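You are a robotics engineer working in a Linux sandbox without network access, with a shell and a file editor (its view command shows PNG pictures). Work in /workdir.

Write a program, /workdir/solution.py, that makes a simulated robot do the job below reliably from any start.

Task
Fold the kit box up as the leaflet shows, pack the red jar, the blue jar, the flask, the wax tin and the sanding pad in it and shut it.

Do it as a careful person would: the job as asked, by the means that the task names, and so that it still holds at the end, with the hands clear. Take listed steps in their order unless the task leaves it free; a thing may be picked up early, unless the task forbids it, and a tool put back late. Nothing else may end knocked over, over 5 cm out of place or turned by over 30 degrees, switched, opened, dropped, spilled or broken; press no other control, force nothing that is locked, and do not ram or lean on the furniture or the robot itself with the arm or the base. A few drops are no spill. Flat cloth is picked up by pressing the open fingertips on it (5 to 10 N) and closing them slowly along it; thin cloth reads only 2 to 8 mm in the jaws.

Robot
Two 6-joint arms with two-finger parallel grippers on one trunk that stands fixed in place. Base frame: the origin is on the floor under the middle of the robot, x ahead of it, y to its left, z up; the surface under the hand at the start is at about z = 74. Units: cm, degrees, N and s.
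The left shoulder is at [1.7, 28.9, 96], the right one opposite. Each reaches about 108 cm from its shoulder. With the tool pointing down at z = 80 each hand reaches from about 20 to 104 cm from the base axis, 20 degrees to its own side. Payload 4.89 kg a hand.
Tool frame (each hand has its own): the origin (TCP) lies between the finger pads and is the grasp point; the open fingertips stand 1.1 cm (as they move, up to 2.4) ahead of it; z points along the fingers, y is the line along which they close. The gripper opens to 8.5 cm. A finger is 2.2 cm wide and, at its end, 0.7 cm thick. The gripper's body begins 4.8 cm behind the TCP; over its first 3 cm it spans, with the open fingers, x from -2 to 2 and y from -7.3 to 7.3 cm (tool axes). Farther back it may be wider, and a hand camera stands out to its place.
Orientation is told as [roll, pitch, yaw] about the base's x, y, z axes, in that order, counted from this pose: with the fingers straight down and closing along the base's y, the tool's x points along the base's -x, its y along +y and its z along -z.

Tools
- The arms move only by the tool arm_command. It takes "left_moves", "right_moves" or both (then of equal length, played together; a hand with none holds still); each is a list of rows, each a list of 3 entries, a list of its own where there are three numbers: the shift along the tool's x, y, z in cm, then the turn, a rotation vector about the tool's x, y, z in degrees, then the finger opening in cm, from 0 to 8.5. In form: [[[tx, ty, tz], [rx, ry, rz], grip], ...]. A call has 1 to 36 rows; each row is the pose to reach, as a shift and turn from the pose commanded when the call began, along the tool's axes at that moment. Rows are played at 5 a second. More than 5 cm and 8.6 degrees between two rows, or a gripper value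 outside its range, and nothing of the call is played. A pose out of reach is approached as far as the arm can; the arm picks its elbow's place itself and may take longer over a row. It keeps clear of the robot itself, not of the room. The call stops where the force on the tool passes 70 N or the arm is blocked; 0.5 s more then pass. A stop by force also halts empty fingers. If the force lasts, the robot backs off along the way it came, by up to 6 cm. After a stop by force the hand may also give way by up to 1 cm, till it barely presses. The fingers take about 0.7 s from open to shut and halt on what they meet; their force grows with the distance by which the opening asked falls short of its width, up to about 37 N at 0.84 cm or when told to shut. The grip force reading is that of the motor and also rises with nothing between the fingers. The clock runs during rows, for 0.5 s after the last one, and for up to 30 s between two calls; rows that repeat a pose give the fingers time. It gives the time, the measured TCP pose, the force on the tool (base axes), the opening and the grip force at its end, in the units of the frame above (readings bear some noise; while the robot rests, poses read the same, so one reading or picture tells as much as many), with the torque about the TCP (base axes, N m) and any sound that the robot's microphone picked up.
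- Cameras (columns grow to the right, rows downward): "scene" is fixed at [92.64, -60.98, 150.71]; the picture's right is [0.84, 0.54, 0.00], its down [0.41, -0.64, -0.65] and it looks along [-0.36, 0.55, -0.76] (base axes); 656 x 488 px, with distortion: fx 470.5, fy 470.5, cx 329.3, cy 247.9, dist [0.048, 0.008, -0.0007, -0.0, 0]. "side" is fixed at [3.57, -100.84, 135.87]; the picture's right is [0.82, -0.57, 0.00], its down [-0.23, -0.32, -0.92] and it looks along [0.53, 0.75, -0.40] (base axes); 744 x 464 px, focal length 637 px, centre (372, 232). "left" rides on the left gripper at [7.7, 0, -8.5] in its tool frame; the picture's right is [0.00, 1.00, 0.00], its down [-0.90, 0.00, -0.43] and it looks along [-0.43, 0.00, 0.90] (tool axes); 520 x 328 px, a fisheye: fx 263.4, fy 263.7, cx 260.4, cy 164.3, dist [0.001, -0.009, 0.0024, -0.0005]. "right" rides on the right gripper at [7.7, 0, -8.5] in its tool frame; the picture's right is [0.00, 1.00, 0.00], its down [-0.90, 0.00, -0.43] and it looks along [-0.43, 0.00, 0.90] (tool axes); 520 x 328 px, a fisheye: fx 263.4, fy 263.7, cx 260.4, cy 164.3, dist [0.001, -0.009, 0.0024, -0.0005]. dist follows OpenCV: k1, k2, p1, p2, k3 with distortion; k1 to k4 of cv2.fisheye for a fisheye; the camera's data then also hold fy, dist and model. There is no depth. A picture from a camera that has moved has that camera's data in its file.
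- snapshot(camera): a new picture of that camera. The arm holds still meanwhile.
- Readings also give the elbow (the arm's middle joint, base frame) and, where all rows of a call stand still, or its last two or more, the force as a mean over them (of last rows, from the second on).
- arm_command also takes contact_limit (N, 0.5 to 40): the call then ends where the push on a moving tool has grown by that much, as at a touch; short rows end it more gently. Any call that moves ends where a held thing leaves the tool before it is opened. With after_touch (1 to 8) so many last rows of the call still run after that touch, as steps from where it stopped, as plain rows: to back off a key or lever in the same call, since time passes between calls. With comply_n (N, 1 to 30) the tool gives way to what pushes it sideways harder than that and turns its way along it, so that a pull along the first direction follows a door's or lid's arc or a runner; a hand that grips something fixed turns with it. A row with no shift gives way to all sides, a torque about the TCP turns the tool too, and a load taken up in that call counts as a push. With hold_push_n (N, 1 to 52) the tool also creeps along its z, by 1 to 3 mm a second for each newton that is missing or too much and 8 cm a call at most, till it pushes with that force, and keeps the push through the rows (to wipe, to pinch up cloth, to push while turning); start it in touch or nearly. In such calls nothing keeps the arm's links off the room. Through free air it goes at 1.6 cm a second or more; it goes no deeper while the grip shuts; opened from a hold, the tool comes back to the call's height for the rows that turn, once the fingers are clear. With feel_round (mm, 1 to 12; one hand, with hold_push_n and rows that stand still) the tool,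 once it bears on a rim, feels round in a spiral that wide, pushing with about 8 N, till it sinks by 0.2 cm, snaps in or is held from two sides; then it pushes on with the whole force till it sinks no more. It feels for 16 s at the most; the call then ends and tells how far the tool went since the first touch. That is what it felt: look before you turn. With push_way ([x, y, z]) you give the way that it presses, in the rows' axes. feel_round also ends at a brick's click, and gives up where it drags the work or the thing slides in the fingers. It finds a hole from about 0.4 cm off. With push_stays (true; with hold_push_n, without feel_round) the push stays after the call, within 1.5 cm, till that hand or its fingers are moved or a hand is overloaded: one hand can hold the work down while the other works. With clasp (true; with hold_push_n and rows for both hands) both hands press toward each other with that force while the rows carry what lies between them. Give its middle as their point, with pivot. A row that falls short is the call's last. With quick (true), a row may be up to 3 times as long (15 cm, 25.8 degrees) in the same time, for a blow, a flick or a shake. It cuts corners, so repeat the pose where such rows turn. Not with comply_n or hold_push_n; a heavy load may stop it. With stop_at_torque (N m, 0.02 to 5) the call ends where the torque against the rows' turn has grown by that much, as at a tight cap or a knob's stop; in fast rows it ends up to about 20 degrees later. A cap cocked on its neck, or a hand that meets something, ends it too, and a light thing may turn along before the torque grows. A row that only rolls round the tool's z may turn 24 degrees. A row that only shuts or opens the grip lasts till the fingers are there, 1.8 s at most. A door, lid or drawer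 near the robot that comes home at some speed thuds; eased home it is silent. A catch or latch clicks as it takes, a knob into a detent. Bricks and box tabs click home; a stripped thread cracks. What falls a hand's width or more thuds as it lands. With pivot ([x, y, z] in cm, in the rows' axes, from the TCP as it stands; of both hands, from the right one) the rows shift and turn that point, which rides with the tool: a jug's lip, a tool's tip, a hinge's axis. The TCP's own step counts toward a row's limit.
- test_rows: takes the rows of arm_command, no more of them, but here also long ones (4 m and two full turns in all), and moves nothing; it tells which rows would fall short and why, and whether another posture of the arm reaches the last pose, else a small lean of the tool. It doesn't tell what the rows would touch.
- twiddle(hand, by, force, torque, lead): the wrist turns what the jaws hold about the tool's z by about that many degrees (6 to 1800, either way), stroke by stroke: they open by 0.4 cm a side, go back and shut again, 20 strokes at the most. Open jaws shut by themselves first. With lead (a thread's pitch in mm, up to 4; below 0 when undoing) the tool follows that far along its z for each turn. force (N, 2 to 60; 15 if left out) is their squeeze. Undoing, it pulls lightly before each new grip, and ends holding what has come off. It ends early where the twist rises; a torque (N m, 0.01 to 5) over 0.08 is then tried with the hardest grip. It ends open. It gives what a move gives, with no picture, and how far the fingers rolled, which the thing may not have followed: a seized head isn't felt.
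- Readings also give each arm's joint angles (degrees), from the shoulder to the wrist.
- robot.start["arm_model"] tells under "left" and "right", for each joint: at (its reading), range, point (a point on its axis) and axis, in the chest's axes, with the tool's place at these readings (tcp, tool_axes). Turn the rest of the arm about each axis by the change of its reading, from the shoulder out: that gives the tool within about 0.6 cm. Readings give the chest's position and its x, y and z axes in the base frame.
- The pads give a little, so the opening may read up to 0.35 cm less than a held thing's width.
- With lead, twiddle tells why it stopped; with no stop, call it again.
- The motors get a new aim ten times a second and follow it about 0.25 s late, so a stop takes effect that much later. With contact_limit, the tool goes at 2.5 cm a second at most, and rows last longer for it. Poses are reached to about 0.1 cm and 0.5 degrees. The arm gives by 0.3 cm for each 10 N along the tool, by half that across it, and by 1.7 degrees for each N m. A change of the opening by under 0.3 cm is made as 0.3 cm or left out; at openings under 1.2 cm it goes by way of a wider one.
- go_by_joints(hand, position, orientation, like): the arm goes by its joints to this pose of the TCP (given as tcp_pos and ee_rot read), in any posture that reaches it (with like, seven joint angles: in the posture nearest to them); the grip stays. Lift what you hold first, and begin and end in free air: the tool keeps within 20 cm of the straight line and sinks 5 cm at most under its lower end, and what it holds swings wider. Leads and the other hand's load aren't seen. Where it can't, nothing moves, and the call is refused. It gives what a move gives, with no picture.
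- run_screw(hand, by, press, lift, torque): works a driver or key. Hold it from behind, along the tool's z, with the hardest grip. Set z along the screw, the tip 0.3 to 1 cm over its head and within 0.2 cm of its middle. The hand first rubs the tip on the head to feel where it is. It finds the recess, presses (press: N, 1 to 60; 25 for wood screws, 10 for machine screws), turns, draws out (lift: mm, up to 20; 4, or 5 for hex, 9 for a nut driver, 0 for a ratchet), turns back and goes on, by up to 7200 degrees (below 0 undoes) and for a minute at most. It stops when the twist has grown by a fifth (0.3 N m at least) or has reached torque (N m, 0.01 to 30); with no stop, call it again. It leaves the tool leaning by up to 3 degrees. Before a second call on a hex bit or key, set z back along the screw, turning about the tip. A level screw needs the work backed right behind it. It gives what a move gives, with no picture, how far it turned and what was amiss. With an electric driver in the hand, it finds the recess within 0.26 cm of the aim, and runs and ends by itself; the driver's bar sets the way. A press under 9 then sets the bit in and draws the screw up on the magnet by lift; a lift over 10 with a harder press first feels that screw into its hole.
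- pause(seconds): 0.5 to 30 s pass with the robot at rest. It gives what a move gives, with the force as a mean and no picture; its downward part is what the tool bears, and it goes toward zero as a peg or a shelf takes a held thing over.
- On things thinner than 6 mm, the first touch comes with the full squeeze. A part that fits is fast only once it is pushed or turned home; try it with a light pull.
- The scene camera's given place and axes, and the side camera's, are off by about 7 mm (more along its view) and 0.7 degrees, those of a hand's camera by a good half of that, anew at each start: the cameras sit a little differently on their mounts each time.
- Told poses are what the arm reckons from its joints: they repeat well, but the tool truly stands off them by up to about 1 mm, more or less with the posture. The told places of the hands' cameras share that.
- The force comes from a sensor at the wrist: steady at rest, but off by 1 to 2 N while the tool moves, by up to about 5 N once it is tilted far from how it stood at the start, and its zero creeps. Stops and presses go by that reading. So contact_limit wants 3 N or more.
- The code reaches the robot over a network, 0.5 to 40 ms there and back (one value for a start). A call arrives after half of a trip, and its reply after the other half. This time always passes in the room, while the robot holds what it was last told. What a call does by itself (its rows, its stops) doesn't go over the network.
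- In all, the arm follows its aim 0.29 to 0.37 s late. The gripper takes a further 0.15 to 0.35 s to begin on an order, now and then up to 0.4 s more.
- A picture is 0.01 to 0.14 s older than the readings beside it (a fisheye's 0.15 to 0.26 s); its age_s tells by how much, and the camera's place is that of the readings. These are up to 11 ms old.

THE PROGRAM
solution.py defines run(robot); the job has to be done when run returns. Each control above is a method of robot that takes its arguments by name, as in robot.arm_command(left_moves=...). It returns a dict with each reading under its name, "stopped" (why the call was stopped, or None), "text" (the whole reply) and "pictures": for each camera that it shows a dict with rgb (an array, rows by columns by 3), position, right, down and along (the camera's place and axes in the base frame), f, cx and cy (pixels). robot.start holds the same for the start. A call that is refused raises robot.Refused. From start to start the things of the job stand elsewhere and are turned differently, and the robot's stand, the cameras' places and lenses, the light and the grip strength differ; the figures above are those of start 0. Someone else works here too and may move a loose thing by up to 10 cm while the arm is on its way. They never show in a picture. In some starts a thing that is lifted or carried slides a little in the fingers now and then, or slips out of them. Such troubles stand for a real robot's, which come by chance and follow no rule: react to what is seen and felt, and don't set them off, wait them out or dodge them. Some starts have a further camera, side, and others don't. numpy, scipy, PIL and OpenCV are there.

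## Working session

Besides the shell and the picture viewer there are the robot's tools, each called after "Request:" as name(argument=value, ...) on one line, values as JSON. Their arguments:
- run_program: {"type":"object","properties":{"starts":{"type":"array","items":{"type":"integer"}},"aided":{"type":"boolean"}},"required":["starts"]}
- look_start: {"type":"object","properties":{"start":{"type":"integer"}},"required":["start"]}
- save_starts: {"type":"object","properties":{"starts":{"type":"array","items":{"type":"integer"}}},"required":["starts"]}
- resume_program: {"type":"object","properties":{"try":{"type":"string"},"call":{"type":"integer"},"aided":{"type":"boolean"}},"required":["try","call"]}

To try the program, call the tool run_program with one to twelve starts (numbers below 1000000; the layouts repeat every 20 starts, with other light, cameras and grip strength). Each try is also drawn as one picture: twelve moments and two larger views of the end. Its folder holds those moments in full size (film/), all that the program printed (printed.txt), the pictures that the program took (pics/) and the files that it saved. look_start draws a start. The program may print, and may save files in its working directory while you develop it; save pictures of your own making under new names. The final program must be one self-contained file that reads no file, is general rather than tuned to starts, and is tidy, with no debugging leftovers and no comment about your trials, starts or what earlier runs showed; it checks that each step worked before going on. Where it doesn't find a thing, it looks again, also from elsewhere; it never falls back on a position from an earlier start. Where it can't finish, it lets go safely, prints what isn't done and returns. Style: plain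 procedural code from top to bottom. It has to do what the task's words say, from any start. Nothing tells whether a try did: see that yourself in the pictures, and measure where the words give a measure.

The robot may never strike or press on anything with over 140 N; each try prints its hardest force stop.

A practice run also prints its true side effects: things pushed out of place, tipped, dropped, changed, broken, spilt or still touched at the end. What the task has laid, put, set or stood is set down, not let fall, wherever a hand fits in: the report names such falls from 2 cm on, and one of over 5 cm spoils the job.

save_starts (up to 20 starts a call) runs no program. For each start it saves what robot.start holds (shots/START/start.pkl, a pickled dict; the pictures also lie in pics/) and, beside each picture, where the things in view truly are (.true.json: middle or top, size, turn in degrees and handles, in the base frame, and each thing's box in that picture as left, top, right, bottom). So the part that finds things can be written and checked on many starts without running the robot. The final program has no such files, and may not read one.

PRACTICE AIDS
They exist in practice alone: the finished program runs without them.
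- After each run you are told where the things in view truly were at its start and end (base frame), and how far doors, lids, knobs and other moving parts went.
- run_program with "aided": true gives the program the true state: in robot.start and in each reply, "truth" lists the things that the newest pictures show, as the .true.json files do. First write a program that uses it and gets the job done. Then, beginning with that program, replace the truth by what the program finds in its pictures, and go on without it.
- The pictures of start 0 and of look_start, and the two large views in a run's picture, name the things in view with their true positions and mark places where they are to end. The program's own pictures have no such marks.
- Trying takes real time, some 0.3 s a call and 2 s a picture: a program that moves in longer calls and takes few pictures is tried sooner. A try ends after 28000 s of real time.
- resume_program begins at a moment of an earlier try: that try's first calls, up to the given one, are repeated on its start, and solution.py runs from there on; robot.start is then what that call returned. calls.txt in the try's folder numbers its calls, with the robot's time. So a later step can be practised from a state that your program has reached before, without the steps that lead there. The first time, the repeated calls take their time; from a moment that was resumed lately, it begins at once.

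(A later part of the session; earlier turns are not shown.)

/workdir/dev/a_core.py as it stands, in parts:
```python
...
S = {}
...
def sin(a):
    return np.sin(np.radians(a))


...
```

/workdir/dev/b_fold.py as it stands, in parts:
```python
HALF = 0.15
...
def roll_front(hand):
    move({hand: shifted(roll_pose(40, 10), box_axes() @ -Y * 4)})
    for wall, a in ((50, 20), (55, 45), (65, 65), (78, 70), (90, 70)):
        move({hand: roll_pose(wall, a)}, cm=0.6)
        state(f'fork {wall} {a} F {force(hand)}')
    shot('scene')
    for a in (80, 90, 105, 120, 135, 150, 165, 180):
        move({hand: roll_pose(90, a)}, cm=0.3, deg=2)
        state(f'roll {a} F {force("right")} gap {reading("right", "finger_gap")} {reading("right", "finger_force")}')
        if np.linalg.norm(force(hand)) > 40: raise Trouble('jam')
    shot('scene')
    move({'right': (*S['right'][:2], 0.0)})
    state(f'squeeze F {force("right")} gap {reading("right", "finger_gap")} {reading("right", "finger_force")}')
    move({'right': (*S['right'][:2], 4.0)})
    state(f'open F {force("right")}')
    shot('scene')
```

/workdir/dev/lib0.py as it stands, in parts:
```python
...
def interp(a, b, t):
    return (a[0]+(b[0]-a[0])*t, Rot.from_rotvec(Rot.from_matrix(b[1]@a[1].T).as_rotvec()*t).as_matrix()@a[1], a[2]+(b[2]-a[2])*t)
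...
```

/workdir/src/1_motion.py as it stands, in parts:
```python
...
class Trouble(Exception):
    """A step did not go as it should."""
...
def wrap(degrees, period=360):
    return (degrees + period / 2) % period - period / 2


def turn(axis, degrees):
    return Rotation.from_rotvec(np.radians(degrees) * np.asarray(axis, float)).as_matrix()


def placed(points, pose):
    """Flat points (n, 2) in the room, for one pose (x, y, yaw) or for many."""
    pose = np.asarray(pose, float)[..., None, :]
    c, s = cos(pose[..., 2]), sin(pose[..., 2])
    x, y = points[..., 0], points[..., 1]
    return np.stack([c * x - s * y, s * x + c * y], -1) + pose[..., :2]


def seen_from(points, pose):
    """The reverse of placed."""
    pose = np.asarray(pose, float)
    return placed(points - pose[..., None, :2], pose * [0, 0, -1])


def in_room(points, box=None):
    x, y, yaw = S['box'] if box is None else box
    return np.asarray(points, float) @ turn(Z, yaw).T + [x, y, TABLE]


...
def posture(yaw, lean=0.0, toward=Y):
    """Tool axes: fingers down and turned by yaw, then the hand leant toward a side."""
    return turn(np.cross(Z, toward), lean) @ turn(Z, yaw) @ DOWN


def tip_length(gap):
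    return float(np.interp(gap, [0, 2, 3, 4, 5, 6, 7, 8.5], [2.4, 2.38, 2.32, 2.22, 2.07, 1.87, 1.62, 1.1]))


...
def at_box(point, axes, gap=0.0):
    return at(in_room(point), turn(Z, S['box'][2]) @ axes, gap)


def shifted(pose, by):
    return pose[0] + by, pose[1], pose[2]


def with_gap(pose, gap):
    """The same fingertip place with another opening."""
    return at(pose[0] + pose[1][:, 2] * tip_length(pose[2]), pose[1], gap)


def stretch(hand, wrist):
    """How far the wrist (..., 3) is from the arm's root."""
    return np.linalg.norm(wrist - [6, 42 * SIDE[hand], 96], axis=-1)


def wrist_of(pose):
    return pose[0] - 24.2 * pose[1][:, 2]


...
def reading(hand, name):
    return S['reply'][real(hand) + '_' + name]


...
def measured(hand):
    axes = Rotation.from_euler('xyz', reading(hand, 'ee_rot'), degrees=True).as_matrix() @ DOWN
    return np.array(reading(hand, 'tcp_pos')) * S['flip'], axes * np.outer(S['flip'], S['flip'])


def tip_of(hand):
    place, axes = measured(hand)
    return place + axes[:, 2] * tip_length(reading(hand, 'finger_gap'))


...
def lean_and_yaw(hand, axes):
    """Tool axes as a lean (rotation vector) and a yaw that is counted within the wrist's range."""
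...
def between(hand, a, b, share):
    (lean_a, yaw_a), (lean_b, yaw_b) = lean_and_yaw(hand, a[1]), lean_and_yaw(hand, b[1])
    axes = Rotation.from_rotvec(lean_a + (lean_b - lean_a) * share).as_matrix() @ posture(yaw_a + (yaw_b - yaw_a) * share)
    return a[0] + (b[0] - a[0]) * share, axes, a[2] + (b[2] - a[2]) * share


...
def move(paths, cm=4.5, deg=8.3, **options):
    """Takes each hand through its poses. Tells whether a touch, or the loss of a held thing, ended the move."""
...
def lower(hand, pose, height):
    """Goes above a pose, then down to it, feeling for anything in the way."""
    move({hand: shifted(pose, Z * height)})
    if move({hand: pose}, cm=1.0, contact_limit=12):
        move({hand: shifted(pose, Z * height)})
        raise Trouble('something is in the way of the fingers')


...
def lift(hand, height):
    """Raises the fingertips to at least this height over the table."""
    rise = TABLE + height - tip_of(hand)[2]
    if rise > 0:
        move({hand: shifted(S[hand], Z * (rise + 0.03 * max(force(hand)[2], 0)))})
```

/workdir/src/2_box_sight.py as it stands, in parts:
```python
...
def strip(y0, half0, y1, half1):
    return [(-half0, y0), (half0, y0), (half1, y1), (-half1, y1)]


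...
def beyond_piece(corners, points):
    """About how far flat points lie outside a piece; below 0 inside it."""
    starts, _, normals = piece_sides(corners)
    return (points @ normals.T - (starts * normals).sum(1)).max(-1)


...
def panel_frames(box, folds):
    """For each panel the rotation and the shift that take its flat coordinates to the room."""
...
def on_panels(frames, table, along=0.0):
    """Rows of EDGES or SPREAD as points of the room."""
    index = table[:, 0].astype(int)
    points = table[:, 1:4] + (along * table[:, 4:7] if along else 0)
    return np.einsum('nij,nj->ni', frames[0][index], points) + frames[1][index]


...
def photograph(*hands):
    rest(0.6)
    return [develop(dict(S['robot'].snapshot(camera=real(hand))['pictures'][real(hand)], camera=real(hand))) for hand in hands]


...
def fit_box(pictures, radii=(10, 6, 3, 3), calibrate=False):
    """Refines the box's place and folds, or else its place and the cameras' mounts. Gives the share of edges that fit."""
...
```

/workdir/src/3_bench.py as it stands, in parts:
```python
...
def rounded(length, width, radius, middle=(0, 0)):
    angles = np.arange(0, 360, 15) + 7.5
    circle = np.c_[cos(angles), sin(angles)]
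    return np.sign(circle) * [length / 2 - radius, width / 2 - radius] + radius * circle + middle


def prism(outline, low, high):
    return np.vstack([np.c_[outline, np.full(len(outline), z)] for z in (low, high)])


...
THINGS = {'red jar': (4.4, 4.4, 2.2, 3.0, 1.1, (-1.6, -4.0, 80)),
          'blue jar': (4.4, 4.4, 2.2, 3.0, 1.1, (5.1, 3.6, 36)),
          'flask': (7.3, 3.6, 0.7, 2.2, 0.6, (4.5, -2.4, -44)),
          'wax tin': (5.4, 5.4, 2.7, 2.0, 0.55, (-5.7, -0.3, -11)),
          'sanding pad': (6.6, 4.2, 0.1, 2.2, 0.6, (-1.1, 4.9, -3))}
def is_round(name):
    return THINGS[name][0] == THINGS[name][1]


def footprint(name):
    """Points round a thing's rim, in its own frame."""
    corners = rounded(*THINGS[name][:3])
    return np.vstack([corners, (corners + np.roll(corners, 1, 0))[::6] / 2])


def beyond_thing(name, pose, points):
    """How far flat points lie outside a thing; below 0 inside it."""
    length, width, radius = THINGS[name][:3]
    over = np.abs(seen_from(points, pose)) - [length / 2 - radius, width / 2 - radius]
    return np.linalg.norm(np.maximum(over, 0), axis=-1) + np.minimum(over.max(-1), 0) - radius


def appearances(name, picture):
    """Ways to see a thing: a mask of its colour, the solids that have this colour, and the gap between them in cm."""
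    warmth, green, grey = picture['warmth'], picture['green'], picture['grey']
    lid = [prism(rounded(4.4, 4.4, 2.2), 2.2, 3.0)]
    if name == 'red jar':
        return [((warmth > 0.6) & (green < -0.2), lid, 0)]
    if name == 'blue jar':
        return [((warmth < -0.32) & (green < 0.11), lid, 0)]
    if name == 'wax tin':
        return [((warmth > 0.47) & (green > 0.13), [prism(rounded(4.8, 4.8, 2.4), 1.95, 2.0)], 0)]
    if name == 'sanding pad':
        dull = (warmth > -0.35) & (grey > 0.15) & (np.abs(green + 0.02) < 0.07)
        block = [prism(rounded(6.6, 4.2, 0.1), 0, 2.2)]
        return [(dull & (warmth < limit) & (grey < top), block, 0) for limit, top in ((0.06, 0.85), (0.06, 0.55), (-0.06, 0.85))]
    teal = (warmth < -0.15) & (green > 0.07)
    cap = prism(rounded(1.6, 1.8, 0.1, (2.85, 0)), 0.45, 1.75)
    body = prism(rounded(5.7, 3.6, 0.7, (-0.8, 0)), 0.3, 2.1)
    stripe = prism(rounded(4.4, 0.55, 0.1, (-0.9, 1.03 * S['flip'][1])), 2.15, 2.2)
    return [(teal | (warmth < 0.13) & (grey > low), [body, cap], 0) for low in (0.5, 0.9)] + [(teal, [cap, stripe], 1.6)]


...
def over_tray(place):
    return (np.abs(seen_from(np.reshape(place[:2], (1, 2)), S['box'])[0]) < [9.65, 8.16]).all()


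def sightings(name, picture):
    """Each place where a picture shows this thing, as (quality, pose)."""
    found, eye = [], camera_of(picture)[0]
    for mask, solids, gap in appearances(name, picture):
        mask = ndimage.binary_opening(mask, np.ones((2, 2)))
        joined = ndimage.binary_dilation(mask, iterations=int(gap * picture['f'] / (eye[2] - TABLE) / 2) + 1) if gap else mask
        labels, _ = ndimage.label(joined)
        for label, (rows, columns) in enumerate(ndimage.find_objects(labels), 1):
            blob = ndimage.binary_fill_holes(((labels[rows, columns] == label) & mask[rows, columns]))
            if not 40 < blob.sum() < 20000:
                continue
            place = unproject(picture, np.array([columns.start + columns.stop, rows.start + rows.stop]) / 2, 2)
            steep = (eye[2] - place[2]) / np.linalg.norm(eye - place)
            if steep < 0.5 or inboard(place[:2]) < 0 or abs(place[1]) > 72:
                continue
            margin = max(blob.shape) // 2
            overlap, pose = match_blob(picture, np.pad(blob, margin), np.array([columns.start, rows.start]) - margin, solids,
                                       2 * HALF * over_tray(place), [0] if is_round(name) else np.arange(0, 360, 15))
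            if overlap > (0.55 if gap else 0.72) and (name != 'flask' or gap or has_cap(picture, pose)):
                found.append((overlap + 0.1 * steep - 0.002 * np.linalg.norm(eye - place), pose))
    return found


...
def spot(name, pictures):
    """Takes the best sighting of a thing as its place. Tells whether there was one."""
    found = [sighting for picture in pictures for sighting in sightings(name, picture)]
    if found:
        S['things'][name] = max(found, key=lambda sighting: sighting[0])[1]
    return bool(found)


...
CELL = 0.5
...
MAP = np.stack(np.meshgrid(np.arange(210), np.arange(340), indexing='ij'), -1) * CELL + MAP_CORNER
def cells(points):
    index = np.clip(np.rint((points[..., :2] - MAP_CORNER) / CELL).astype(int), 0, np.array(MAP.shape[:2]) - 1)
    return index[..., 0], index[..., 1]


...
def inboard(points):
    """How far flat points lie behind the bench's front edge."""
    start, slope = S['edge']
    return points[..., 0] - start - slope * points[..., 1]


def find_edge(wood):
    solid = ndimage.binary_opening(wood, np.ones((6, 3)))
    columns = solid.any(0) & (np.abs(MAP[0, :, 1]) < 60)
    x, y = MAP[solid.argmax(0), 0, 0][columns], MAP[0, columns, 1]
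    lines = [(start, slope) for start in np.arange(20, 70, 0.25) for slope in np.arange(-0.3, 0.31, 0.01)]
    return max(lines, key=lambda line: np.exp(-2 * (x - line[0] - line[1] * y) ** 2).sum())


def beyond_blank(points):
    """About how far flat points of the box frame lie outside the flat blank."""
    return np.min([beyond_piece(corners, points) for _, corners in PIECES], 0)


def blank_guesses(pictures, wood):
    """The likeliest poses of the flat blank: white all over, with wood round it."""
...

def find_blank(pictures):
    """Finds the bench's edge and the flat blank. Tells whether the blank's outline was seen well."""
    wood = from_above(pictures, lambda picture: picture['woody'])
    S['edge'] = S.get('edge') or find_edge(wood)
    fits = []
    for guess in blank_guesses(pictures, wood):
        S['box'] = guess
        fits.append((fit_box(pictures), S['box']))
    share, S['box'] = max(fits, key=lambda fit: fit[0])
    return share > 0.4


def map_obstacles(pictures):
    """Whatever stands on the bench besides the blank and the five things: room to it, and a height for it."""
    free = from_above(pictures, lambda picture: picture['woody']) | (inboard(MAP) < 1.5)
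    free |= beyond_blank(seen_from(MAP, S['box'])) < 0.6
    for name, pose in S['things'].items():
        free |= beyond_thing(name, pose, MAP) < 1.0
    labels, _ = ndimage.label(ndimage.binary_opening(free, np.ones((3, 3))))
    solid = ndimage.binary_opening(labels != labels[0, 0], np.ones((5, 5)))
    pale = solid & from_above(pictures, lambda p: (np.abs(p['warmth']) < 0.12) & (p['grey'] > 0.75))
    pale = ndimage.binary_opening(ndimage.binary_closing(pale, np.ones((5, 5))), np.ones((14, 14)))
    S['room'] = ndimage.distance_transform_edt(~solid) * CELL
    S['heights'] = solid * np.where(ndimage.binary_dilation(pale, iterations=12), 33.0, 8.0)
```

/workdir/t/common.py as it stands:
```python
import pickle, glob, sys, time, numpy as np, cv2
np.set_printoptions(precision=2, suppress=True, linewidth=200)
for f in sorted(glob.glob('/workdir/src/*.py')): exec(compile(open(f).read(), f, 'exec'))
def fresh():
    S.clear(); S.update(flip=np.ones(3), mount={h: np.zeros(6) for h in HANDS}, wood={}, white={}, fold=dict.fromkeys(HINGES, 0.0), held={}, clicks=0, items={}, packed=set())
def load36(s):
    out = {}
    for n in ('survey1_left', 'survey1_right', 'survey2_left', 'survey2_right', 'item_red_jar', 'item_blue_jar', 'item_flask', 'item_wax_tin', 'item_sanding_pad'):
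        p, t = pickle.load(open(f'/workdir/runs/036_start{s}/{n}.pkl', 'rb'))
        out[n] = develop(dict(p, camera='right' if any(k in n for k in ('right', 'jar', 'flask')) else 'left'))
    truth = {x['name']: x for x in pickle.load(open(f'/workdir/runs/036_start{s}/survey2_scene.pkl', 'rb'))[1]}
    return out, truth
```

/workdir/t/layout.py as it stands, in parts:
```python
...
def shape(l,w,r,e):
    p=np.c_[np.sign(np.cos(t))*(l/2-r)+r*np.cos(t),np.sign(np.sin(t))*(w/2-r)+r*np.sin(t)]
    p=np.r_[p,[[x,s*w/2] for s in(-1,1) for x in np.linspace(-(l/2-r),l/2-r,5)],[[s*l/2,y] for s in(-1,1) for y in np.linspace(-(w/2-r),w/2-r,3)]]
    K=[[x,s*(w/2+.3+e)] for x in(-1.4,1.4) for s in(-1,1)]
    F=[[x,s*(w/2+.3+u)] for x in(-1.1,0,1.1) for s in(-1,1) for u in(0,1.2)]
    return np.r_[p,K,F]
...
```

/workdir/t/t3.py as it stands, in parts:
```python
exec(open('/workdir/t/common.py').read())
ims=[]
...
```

View /tmp/o.png

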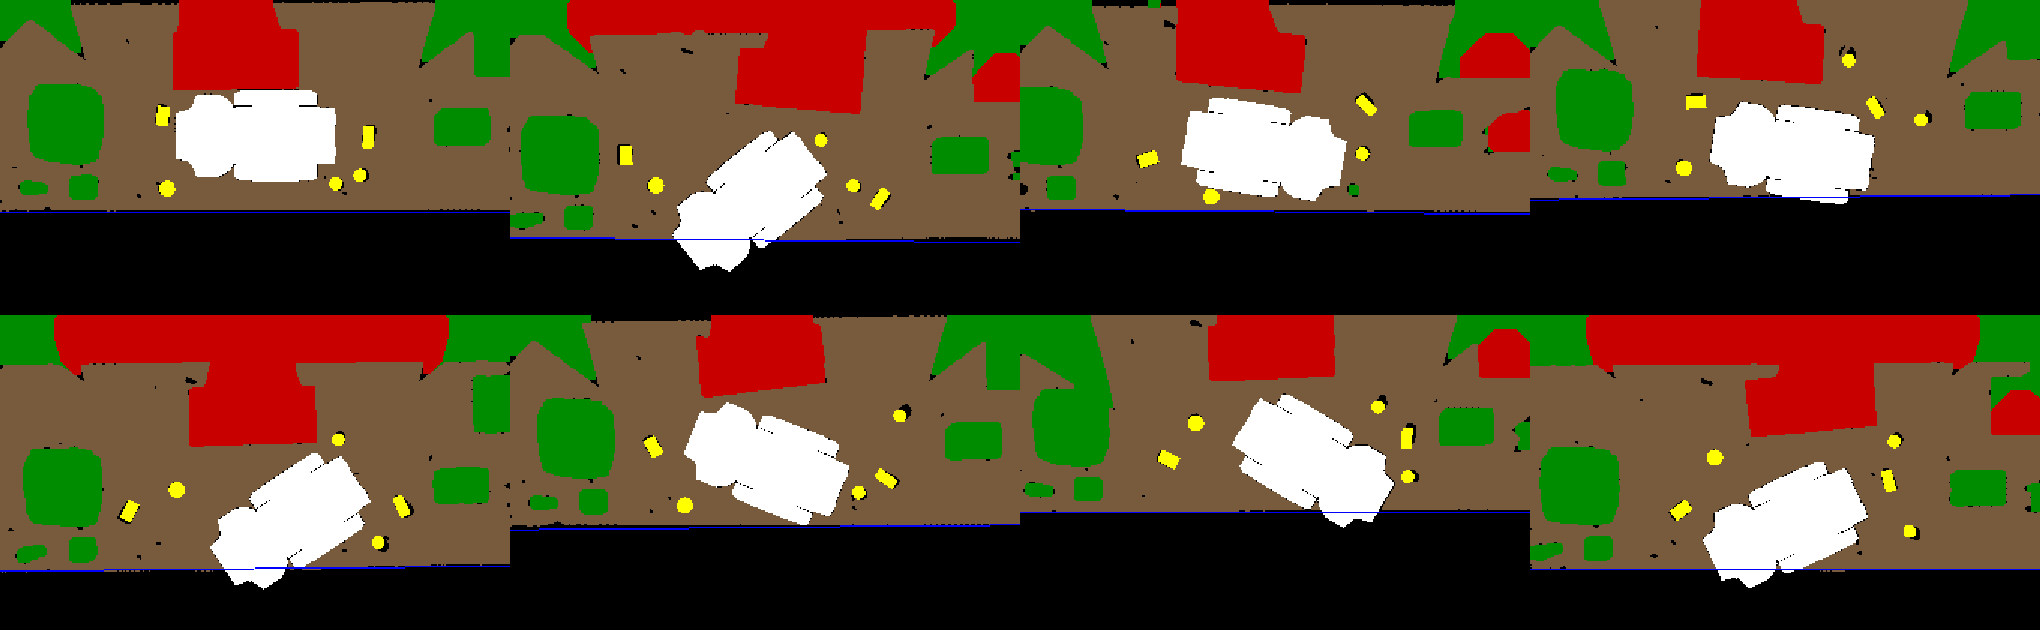

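```bash
cd /workdir; python3 - <<'E'
s=open('src/3_bench.py').read()
s=s.replace("""        return [((warmth > 0.6) & (green < -0.2), lid, 0)]""","""        return [((warmth > 0.21 + 0.8 * part) & (green < -0.44 * part), lid, 0) for part in (0.3, 0.5)]""")
s=s.replace("""        return [((warmth < -0.32) & (green < 0.11), lid, 0)]""","""        return [((warmth < limit) & (green < 0.11), lid, 0) for limit in (-0.2, -0.35)]""")
s=s.replace("""        return [((warmth > 0.47) & (green > 0.13), [prism(rounded(4.8, 4.8, 2.4), 1.95, 2.0)], 0)]""","""        label = [prism(rounded(4.8, 4.8, 2.4), 1.95, 2.0)]
        return [((warmth > 0.21 + 0.55 * part) & (green > 0.26 * part), label, 0) for part in (0.35, 0.55)]""")
s=s.replace("""            if not 40 < blob.sum() < 20000:
""","""            if not 40 < blob.sum() < 20000 or picture['black'][rows, columns][blob].mean() > 0.25:
""")
s=s.replace("""    S['edge'] = S.get('edge') or find_edge(wood)
    fits = []
    for guess in blank_guesses(pictures, wood):
        S['box'] = guess
        fits.append((fit_box(pictures), S['box']))
    share, S['box'] = max(fits, key=lambda fit: fit[0])
    return share > 0.4
""","""    S['edge'] = S.get('edge') or find_edge(wood)
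    fits, mounts = [], S['mount']
    for guess in blank_guesses(pictures, wood):
        S['box'], S['mount'] = guess, mounts
        fits.append((fit_box(pictures, calibrate=calibrate), S['box'], S['mount']))
    share, S['box'], S['mount'] = max(fits, key=lambda fit: fit[0])
    return share > 0.45
""").replace("def find_blank(pictures):","def find_blank(pictures, calibrate=False):")
s=s.replace("""    S['heights'] = solid * np.where(ndimage.binary_dilation(pale, iterations=12), 33.0, 8.0)
""","""    leaflets = solid & ndimage.binary_dilation(pale, iterations=12)
    depth = ndimage.maximum_filter1d(np.cumsum(leaflets, 0) * CELL, 21, axis=1)
    S['heights'] = np.where(leaflets, np.minimum(5 + 2.2 * depth, 34), 8.0 * solid)
""")
open('src/3_bench.py','w').write(s)
E
cat > src/4_handling.py <<'E'
# ---------------------------------------------------------------- getting about

def hand_points(gap):
    """Points over the fingers, the gripper's body, its camera and the wrist, in the tool frame."""
    blocks = [((0, 0, -6.3), (1.9, 5.8 + 0.18 * gap, 1.7)), ((0, 0, -13.5), (3.7, 3.7, 5.5)), ((0, 0, -24.5), (5, 5, 5.5)),
              ((7.65, 0, -9.35), (1.65, 2.2, 1.9)), ((-4.1, 0, -9.7), (1.1, 2, 2.3))]
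    for side in (-1, 1):
        blocks += [((0, side * (gap / 2 + 0.6), tip_length(gap) - 1.9), (1.1, 0.6, 1.9)),
                   ((0, side * (gap / 2 + 1.6), tip_length(gap) - 5.4), (1.4, 1.5, 1.2))]
    lattice = np.array(np.meshgrid([-1, 0, 1], [-1, -0.5, 0, 0.5, 1], [-1, 1])).reshape(3, -1).T
    return np.vstack([np.add(middle, lattice * half) for middle, half in blocks])


def height_map(without=None):
    heights = S['heights'].copy()
    for name, pose in S['things'].items():
        if name != without:
            heights[beyond_thing(name, pose, MAP) < 0.2] = THINGS[name][3] + 0.3
    frames = panel_frames(S['box'], S['fold'])
    card = np.vstack([on_panels(frames, SPREAD), on_panels(frames, EDGES)])
    np.maximum.at(heights, cells(card), card[:, 2] - TABLE)
    return heights


def widened(heights, cm):
    size = 2 * int(cm / CELL) + 1
    return cv2.dilate(heights, cv2.getStructuringElement(cv2.MORPH_ELLIPSE, (size, size)))


def travel(hand, goal):
    """Goes to a pose by the lowest route that clears everything. Tells whether a held thing was lost on the way."""
    start, held = S[hand], S['held'].get(hand)
    points = hand_points(max(start[2], goal[2]))
    if held:
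        points = np.vstack([points, held['points']])
    heights = widened(height_map(held and held['name']), 1.5)
    shares = np.linspace(0, 1, 41)
    poses = [between(hand, start, goal, share) for share in shares]
    bodies = np.array([points @ axes.T for _, axes, _ in poses])
    a, b = start[0][:2], goal[0][:2]
    best = None
    for corners in [[a, b]] + [[a, (x, a[1]), (x, b[1]), b] for x in range(36, 84, 3)]:
        way = np.r_[0, np.cumsum(np.linalg.norm(np.diff(corners, axis=0), axis=1) + 1e-6)]
        track = np.stack([np.interp(shares * way[-1], way, part) for part in np.transpose(corners)], 1)
        needed = (TABLE + 1.5 + heights[cells(bodies[..., :2] + track[:, None])] - bodies[..., 2]).max(1)
        levels = (needed - 0.7 * way[-1] * np.abs(shares - shares[:, None])).max(1)
        levels = np.maximum(ndimage.maximum_filter1d(levels, 3), [place[2] for place, _, _ in poses])
        cost = levels.max() + 0.1 * way[-1] + (2 * max(0, 5 - inboard(track).min()) if held else 0)
        if best is None or cost < best[0]:
            best = cost, np.c_[track, levels], way[-1]
    _, route, length = best
    stride = int(np.clip(160 / max(length, 1), 1, 5))
    path = [(place, axes, gap) for place, (_, axes, gap) in zip(route, poses)]
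    return move({hand: path[:-1:stride] + [path[-1], goal]})


def stand_by(hand):
    pose = at([52, 42 * SIDE[hand], TABLE + 30], posture(0), OPEN)
    if np.linalg.norm(S[hand][0] - pose[0]) > 3:
        travel(hand, pose)


# ---------------------------------------------------------------- looking round

def survey_poses(number):
    """Fingertip place (x, y to the hand's own side), yaw and lean toward the middle for the views from high up."""
    x, y, yaw, lean = ((62, 21, 0, 0), (68, 36, -90, 8), (74, 44, 0, 0), (50, 30, 0, 0), (78, 24, -90, 0))[number]
    return {hand: at([x, y * side, TABLE + 38], posture(yaw * side, lean, -Y * side), OPEN) for hand, side in SIDE.items()}


def survey_view(number):
    move({hand: shifted(S[hand], Z * max(0, TABLE + 38 - tip_of(hand)[2])) for hand in HANDS})
    move(survey_poses(number))
    return photograph(*HANDS)


def search_for(names):
    """Looks over the bench from one place after another till these things have been seen."""
    missing = list(names)
    for number in (1, 0, 2, 3, 4):
        pictures = survey_view(number)
        missing = [name for name in missing if not spot(name, pictures)]
        if not missing:
            return
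    raise Trouble('cannot find the ' + ', the '.join(missing))


def mirror():
    S['flip'] = np.array([1.0, -1.0, 1.0])
    x, y, yaw = S['box']
    S['box'] = np.array([x, -y, wrap(180 - yaw)])
    S['edge'] = S['edge'][0], -S['edge'][1]
    take_poses()


def overview(hand, y):
    """A pose from which a hand's camera sees the box from above."""
    return at_box([0.5, y, 24], posture(0), OPEN)


def survey():
    """Finds the blank, the five things and the obstacles, and learns how the hands' cameras sit."""
    pictures = survey_view(0)
    for number in range(1, 5):
        pictures += survey_view(number)
        if find_blank(pictures, calibrate=True):
            break
    else:
        raise Trouble('cannot find the flat box')
    if abs(wrap(S['box'][2])) > 90:
        mirror()
    missing = [name for name in THINGS if not spot(name, pictures)]
    if missing:
        search_for(missing)
    map_obstacles(pictures)
    for hand, y in ((LID_HAND, 22), (FRONT_HAND, -8)):
        travel(hand, at_box([2, y, 14], posture(0), OPEN))
    close = photograph(*HANDS)
    before = S['box'], S['fold'], S['mount']
    if fit_box(close) > 0.45 and np.linalg.norm(S['box'][:2] - before[0][:2]) < 0.8:
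        S['box'] = before[0]
        fit_box(pictures + close, (4, 3, 2), calibrate=True)
    else:
        find_blank_again()


def find_blank_again():
    for number in range(5):
        pictures = survey_view(number)
        for name in THINGS:
            spot(name, pictures)
        if find_blank(pictures):
            return
    raise Trouble('cannot find the flat box')


# ---------------------------------------------------------------- picking and placing

def crowding(pose, maps):
    """How much of the hand comes near anything, with the nearest counting most."""
    points = hand_points(pose[2]) @ pose[1].T + pose[0]
    return sum(weight * min(6, (heights[cells(points)] > points[:, 2] - TABLE).sum()) for weight, heights in maps)


def crowding_maps(without):
    heights = height_map(without)
    return [(weight, widened(heights, cm)) for weight, cm in ((4, 0), (1.5, 0.5), (0.6, 1), (0.25, 2))]


def best_grip(name, hand):
    """The pose of the open hand round a thing, and by how much it leans."""
    x, y, yaw = S['things'][name]
    width, tips = THINGS[name][1], THINGS[name][4]
    centre = np.array([x, y, TABLE + tips + 0.7 + 2 * HALF * over_tray([x, y])])
    maps, now = crowding_maps(name), lean_and_yaw(hand, S[hand][1])[1]
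    choices = []
    for heading in wrap(np.arange(0, 360, 15) if is_round(name) else yaw + np.array([0, 180])):
        for lean in (0, 12, -12, 24, -24):
            axes = posture(heading) @ turn(Y, lean)
            pose = at(centre + 0.7 * axes[:, 2] + Z * 1.1 * abs(sin(lean)), axes, width + 1.8)
            cost = (crowding(pose, maps) + 0.4 * abs(lean) + 0.01 * abs(heading) + 0.004 * abs(heading - now)
                    + 0.5 * max(0, abs(heading + 40 * SIDE[hand]) - 160) + 15 * max(0, stretch(hand, wrist_of(pose) + 4 * Z) - REACH))
            choices.append((cost, pose, lean, heading))
    return min(choices, key=lambda choice: choice[0])[1:]


def holds(hand, name):
    return reading(hand, 'finger_gap') > THINGS[name][1] - 1.0 and reading(hand, 'finger_force') > 6


def take_hold(name, hand):
    """One try at gripping a thing and lifting it a little."""
    before = S['things'][name]
    travel(hand, with_gap(shifted(best_grip(name, hand)[0], 10 * Z), OPEN))
    if not spot(name, photograph(hand)):
        lift(hand, 22)
        if not spot(name, photograph(hand)):
            search_for([name])
        return False
    if np.linalg.norm(S['things'][name][:2] - before[:2]) > 3:
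        return False
    pose, lean, heading = best_grip(name, hand)
    move({hand: shifted(pose, 8 * Z)})
    lower(hand, pose, 4.0)
    move({hand: [with_gap(pose, THINGS[name][1] - 0.6)] * 3})
    if holds(hand, name):
        place, floor = np.r_[S['things'][name][:2], heading], TABLE + 2 * HALF * over_tray(S['things'][name])
        rim = np.c_[placed(footprint(name), place), np.full(len(footprint(name)), floor)]
        S['held'][hand] = dict(name=name, lean=lean, place=place, floor=floor, grip=S[hand], points=(rim - S[hand][0]) @ S[hand][1])
        if not move({hand: shifted(S[hand], 2 * Z)}, cm=1.0) and holds(hand, name):
            return True
    open_and_rise(hand, name, 1.8)
    return False


def open_and_rise(hand, name, play_cm):
    S['held'].pop(hand, None)
    move({hand: [with_gap(S[hand], THINGS[name][1] + play_cm)] * 3})
    move({hand: shifted(S[hand], 3 * Z)}, cm=1.5)
    lift(hand, 11)


def holding_at(hand, place, floor):
    """The hand's pose that has the held thing standing at a place; of the two ways round, the handier."""
    held, maps, choices = S['held'][hand], crowding_maps(S['held'][hand]['name']), []
    for heading in wrap(place[2] + np.array([0, 180])):
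        spin = turn(Z, heading - held['place'][2])
        tcp = spin @ (held['grip'][0] - [*held['place'][:2], held['floor']]) + [*place[:2], TABLE + floor]
        pose = tcp, spin @ held['grip'][1], held['grip'][2]
        cost = (crowding(pose, maps[:1]) + 0.02 * abs(heading) + 0.5 * max(0, abs(heading + 40 * SIDE[hand]) - 160)
                + 15 * max(0, stretch(hand, wrist_of(pose)) - REACH))
        choices.append((cost, pose))
    return min(choices, key=lambda choice: choice[0])[1]


def set_down(hand, place, floor, hover, slack):
    """Carries the held thing to a place and lowers it till it stands. Tells whether it was let go there."""
    name = S['held'][hand]['name']
    pose = holding_at(hand, place, floor)
    if not travel(hand, shifted(pose, hover * Z)) and holds(hand, name):
        if not move({hand: shifted(pose, 1.0 * Z)}, cm=0.5, contact_limit=5):
            move({hand: shifted(pose, -0.25 * Z)}, cm=0.2, contact_limit=4)
        if holds(hand, name):
            if measured(hand)[0][2] - pose[0][2] > slack:
                move({hand: shifted(pose, hover * Z)})
                return False
            open_and_rise(hand, name, 0.7)
            S['things'][name] = np.array(place, float)
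            return True
    S['held'].pop(hand)
    S['things'][name] = np.r_[tip_of(hand)[:2], 0]
    move({hand: with_gap(shifted(S[hand], 4 * Z), OPEN)})
    print(f'The {name} slipped out of the fingers.')
    return False


def pick(name):
    """Gives the hand that has picked the thing up."""
    for _ in range(6):
        hand = LID_HAND if S['things'][name][1] > 0 else FRONT_HAND
        stand_by(HANDS[1 - HANDS.index(hand)])
        try:
            if take_hold(name, hand):
                return hand
        except Trouble as trouble:
            print(f'Taking the {name}: {trouble}.')
            let_go()
    raise Trouble(f'cannot pick up the {name}')


def parking_place(name, hand, goal):
    """A free spot near a thing's place that is out of the way of the box, now and at its goal."""
    spots = MAP[::2, ::2].reshape(-1, 2)
    here = S['held'][hand]['place']
    cost = 0.1 * np.linalg.norm(spots - here[:2], axis=1) + np.maximum(0, 11 - S['room'][cells(spots)])
    cost += 3 * np.maximum(0, 7 - inboard(spots)) + 3 * np.maximum(0, stretch(hand, np.c_[spots, np.full(len(spots), 104)]) - 84)
    cost += 3 * np.maximum(0, 5 - spots[:, 1] * SIDE[hand])
    near = np.argsort(cost)[:2500]
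    spots, cost = spots[near], cost[near]
    for share in np.linspace(0, 1, 5):
        cost += 2 * np.maximum(0, 8.5 - beyond_blank(seen_from(spots, S['box'] + share * (goal - S['box']))))
    cost += 3 * np.maximum(0, 6.5 - beyond_work(seen_from(spots, goal)))
    for other, pose in S['things'].items():
        if other != name:
            cost += 2 * np.maximum(0, 7.5 - beyond_thing(other, pose, spots))
    return np.r_[spots[cost.argmin()], 0]


def move_aside(name, goal):
    hand = pick(name)
    for _ in range(3):
        place = parking_place(name, hand, goal)
        if set_down(hand, place, 0, 3.0, 1.6) or hand not in S['held']:
            return
        S['room'][np.linalg.norm(MAP - place[:2], axis=-1) < 6] = 0
    raise Trouble(f'there is no free spot for the {name}')


# ---------------------------------------------------------------- making room for the work

FINGER_ZONES = [np.add(strip(y0, half, y1, half), [x, 0]) for x, half, y0, y1 in (
    (16.6, 1.7, 1.9, 5.1), (-16.6, 1.7, 1.9, 5.1), (15.2, 1.8, 22.4, 25.6), (-15.2, 1.8, 22.4, 25.6),
    (0, 2.3, -29.5, -19), (0, 2.2, 33, 37.3))]
ON_THE_BENCH = np.array([(-16.4, 3.5), (-15.1, 24), (0, 35), (0, -22), (-12, -10), (-9, 29)])
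FARTHEST_WRISTS = {LID_HAND: np.array([(16.4, 3.5), (15.1, 24)]), FRONT_HAND: np.array([(13.5, -9.3), (13.3, -3.5), (0, 9)])}


def beyond_work(points):
    return np.min([beyond_blank(points)] + [beyond_piece(zone, points) for zone in FINGER_ZONES], 0)


def things_in_the_way(goals):
    """For each thing, which of these goals for the blank it would hinder."""
    hindered = {}
    for name, pose in S['things'].items():
        rim = placed(footprint(name)[::3], pose)
        least = min(1.3, beyond_blank(seen_from(rim, S['box'])).min() - 0.3)
        hindered[name] = np.min([beyond_piece(zone, seen_from(rim, goals)).min(1) for zone in FINGER_ZONES], 0) < 0.7
        for share in (0.25, 0.5, 0.75, 1):
            hindered[name] |= beyond_blank(seen_from(rim, S['box'] + share * (goals - S['box']))).min(1) < least
    return hindered


def plan_work_place():
    """Where the blank is best folded, and the things that must leave for that."""
    grid = np.meshgrid(np.arange(40, 86, 0.5), np.arange(-22, 17, 1.0), np.arange(-24, 25, 3.0))
    goals = np.vstack([S['box'], np.reshape(grid, (3, -1)).T])
    spare = np.where(np.arange(len(goals)) > 0, 0.8, 0)
    outline = np.vstack([corners for _, corners in PIECES])
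    cost = 25 * np.maximum(0, 0.7 + spare - S['room'][cells(placed(np.vstack([outline, *FINGER_ZONES]), goals))].min(1))
    cost += 12 * np.maximum(0, 0.3 + spare - inboard(placed(ON_THE_BENCH, goals)).min(1))
    for hand, wrists in FARTHEST_WRISTS.items():
        flat = placed(wrists, goals)
        cost += 6 * np.maximum(0, stretch(hand, np.dstack([flat, np.full(flat.shape[:2], 100)])).max(1) + spare - REACH)
    change = np.abs(goals - S['box'])
    cost += 6 * spare + 0.12 * np.hypot(change[:, 0], change[:, 1]) + 0.08 * change[:, 2]
    cost += 0.08 * np.abs(goals[:, 2]) + np.maximum(0, np.abs(goals[:, 2]) - 18) + 0.5 * np.maximum(0, np.abs(goals[:, 1] + 4) - 14)
    near = np.argsort(cost)[:1500]
    goals, cost = goals[near], cost[near]
    least = min(1.2, S['room'][cells(placed(outline, S['box']))].min())
    for share in (0.25, 0.5, 0.75):
        cost += 15 * np.maximum(0, least - S['room'][cells(placed(outline, S['box'] + share * (goals - S['box'])))].min(1))
    hindered = things_in_the_way(goals)
    best = np.argmin(cost + 4 * sum(hindered.values()))
    return goals[best], [name for name in THINGS if hindered[name][best]]


def drag_blank(goal):
    """Slides the blank over the bench with a finger pressed on each end of it."""
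    start = S['box']
    spots = {LID_HAND: np.array([(0, 24), (5, 22), (6, 18), (6, 15)]), FRONT_HAND: np.array([(0, -4), (6, -5)])}
    spots = {hand: options[np.argmax(np.minimum(inboard(placed(options, start)), 3))] for hand, options in spots.items()}

    def pose(hand, box, height):
        return at(in_room([*spots[hand], height], box), posture(box[2]))

    for hand in HANDS:
        travel(hand, pose(hand, start, 6))
    if move({hand: pose(hand, start, 0.8) for hand in HANDS}, cm=1.0, contact_limit=12):
        raise Trouble('something lies on the blank')
    longest = max(np.linalg.norm(pose(hand, goal, 0)[0] - pose(hand, start, 0)[0]) for hand in HANDS)
    steps = int(np.clip(longest / 0.6, 4, 24))
    shares = np.r_[np.zeros(9), np.linspace(0, 1 + 0.4 / max(longest, 1), steps + 1)[1:], [1 + 0.4 / max(longest, 1)] * 2]
    move({hand: [pose(hand, start + share * (goal - start), 0.8) for share in shares] for hand in HANDS}, hold_push_n=15)
    move({hand: shifted(S[hand], 4 * Z) for hand in HANDS}, cm=1.5)
    S['box'] = goal
    move({LID_HAND: overview(LID_HAND, 22), FRONT_HAND: overview(FRONT_HAND, -8)})
    pictures = photograph(*HANDS)
    for name in THINGS:
        spot(name, pictures)
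    if not find_blank(pictures):
        find_blank_again()


def make_room():
    """Moves things aside and slides the blank till there is room for the fingers all round it."""
    for _ in range(10):
        goal, hindering = plan_work_place()
        if hindering:
            move_aside(hindering[0], goal)
        elif np.abs(goal - S['box']).max() > 0.3:
            drag_blank(goal)
        else:
            return
    raise Trouble('there is no room to fold the box')


E
cat > t/t4.py <<'E'
exec(open('/workdir/t/common.py').read())
ims=[]
for s in (0,5,7,9,11,13,17,19):
    fresh(); S['things']={}; P,T=load36(s); sv=list(P.values())[:4]
    ok=find_blank(sv,True)
    take_poses=lambda:None
    if abs(wrap(S['box'][2]))>90: mirror()
    miss=[n for n in THINGS if not spot(n,sv)]
    map_obstacles(sv); t=time.time()
    goal,hin=plan_work_place(); t=time.time()-t
    im=np.zeros(MAP.shape[:2]+(3,),np.uint8); im[inboard(MAP)>0]=(60,90,120); im[S['heights']>0]=(0,140,0); im[S['heights']>20]=(0,0,200); im[beyond_blank(seen_from(MAP,S['box']))<0]=150
    im[beyond_work(seen_from(MAP,goal))<0]=255
    for n,p in S['things'].items(): im[beyond_thing(n,p,MAP)<0]=(0,0,255) if n in hin else (0,255,255)
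    print(s,ok,miss,S['box'],goal,hin,round(t,1))
    for h in HANDS: S[h]=at([50,0,100],posture(0))
    print('    grips',[(n[:4],)+best_grip(n,'left' if S['things'][n][1]>0 else 'right')[1:] for n in S['things']].__repr__().replace('np.float64','').replace('np.int64','')[:400])
    for n in hin:
        h='left' if S['things'][n][1]>0 else 'right'; S['held'][h]={'place':S['things'][n]}
        S['things'][n]=parking_place(n,h,goal); im[beyond_thing(n,S['things'][n],MAP)<0]=(255,0,255)
    ims.append(cv2.resize(im[::-1,::-1],None,fx=1.5,fy=1.5,interpolation=0))
cv2.imwrite('/tmp/o.png',np.vstack([np.hstack(ims[:4]),np.hstack(ims[4:])]))
E
python3 t/t4.py | sed -E 's/([0-9]\.[0-9])[0-9]{5,}/\1/g'
```

```text
0 True [] [74.72 -7.24 -0.22] [67.5 -3.  -3. ] ['sanding pad'] 0.9
    grips [('red ', 0, (-15.0)), ('blue', 0, (-15.0)), ('flas', 0, (-5.5)), ('wax ', 0, (0.0)), ('sand', 0, (-8.5))]
5 True [] [56.69 -0.04 38.63] [59.  2.  6.] ['wax tin'] 0.9
    grips [('red ', 0, (0.0)), ('blue', 0, (0.0)), ('flas', 0, (-38.5)), ('wax ', 0, (0.0)), ('sand', 0, (0.5))]
7 True [] [ 70.77 -10.14   9.43] [69.5 -5.   9. ] ['red jar', 'blue jar'] 1.0
    grips [('red ', 0, (0.0)), ('blue', 0, (0.0)), ('flas', 0, (-44.5)), ('wax ', 0, (0.0)), ('sand', 0, (69.5))]
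9 True [] [68.26 -9.42 -8.5 ] [71.  5. -6.] ['wax tin', 'sanding pad'] 1.1
    grips [('red ', 0, (0.0)), ('blue', -24, (15.0)), ('flas', 0, (32.0)), ('wax ', 0, (0.0)), ('sand', 0, (-86.5))]
11 True [] [ 54.52 -17.35  33.16] [ 54.5 -17.    0. ] [] 0.9
    grips [('red ', 0, (45.0)), ('blue', 0, (0.0)), ('flas', 0, (27.5)), ('wax ', 0, (0.0)), ('sand', 0, (-29.5))]
13 True [] [ 68.18  -7.   -21.71] [67. -5.  0.] ['wax tin'] 1.0
    grips [('red ', 0, (0.0)), ('blue', 0, (0.0)), ('flas', 0, (57.5)), ('wax ', 0, (0.0)), ('sand', 0, (26.0))]
17 True [] [74.1   7.42 30.31] [71.5  3.   0. ] [] 1.1
    grips [('red ', 0, (0.0)), ('blue', 0, (0.0)), ('flas', 0, (5.0)), ('wax ', 0, (0.0)), ('sand', 0, (-64.0))]
19 True [] [52.48 -6.33 24.85] [53. -6.  3.] [] 1.0
    grips [('red ', 0, (0.0)), ('blue', 0, (0.0)), ('flas', 0, (17.0)), ('wax ', 0, (0.0)), ('sand', 0, (-53.5))]
```

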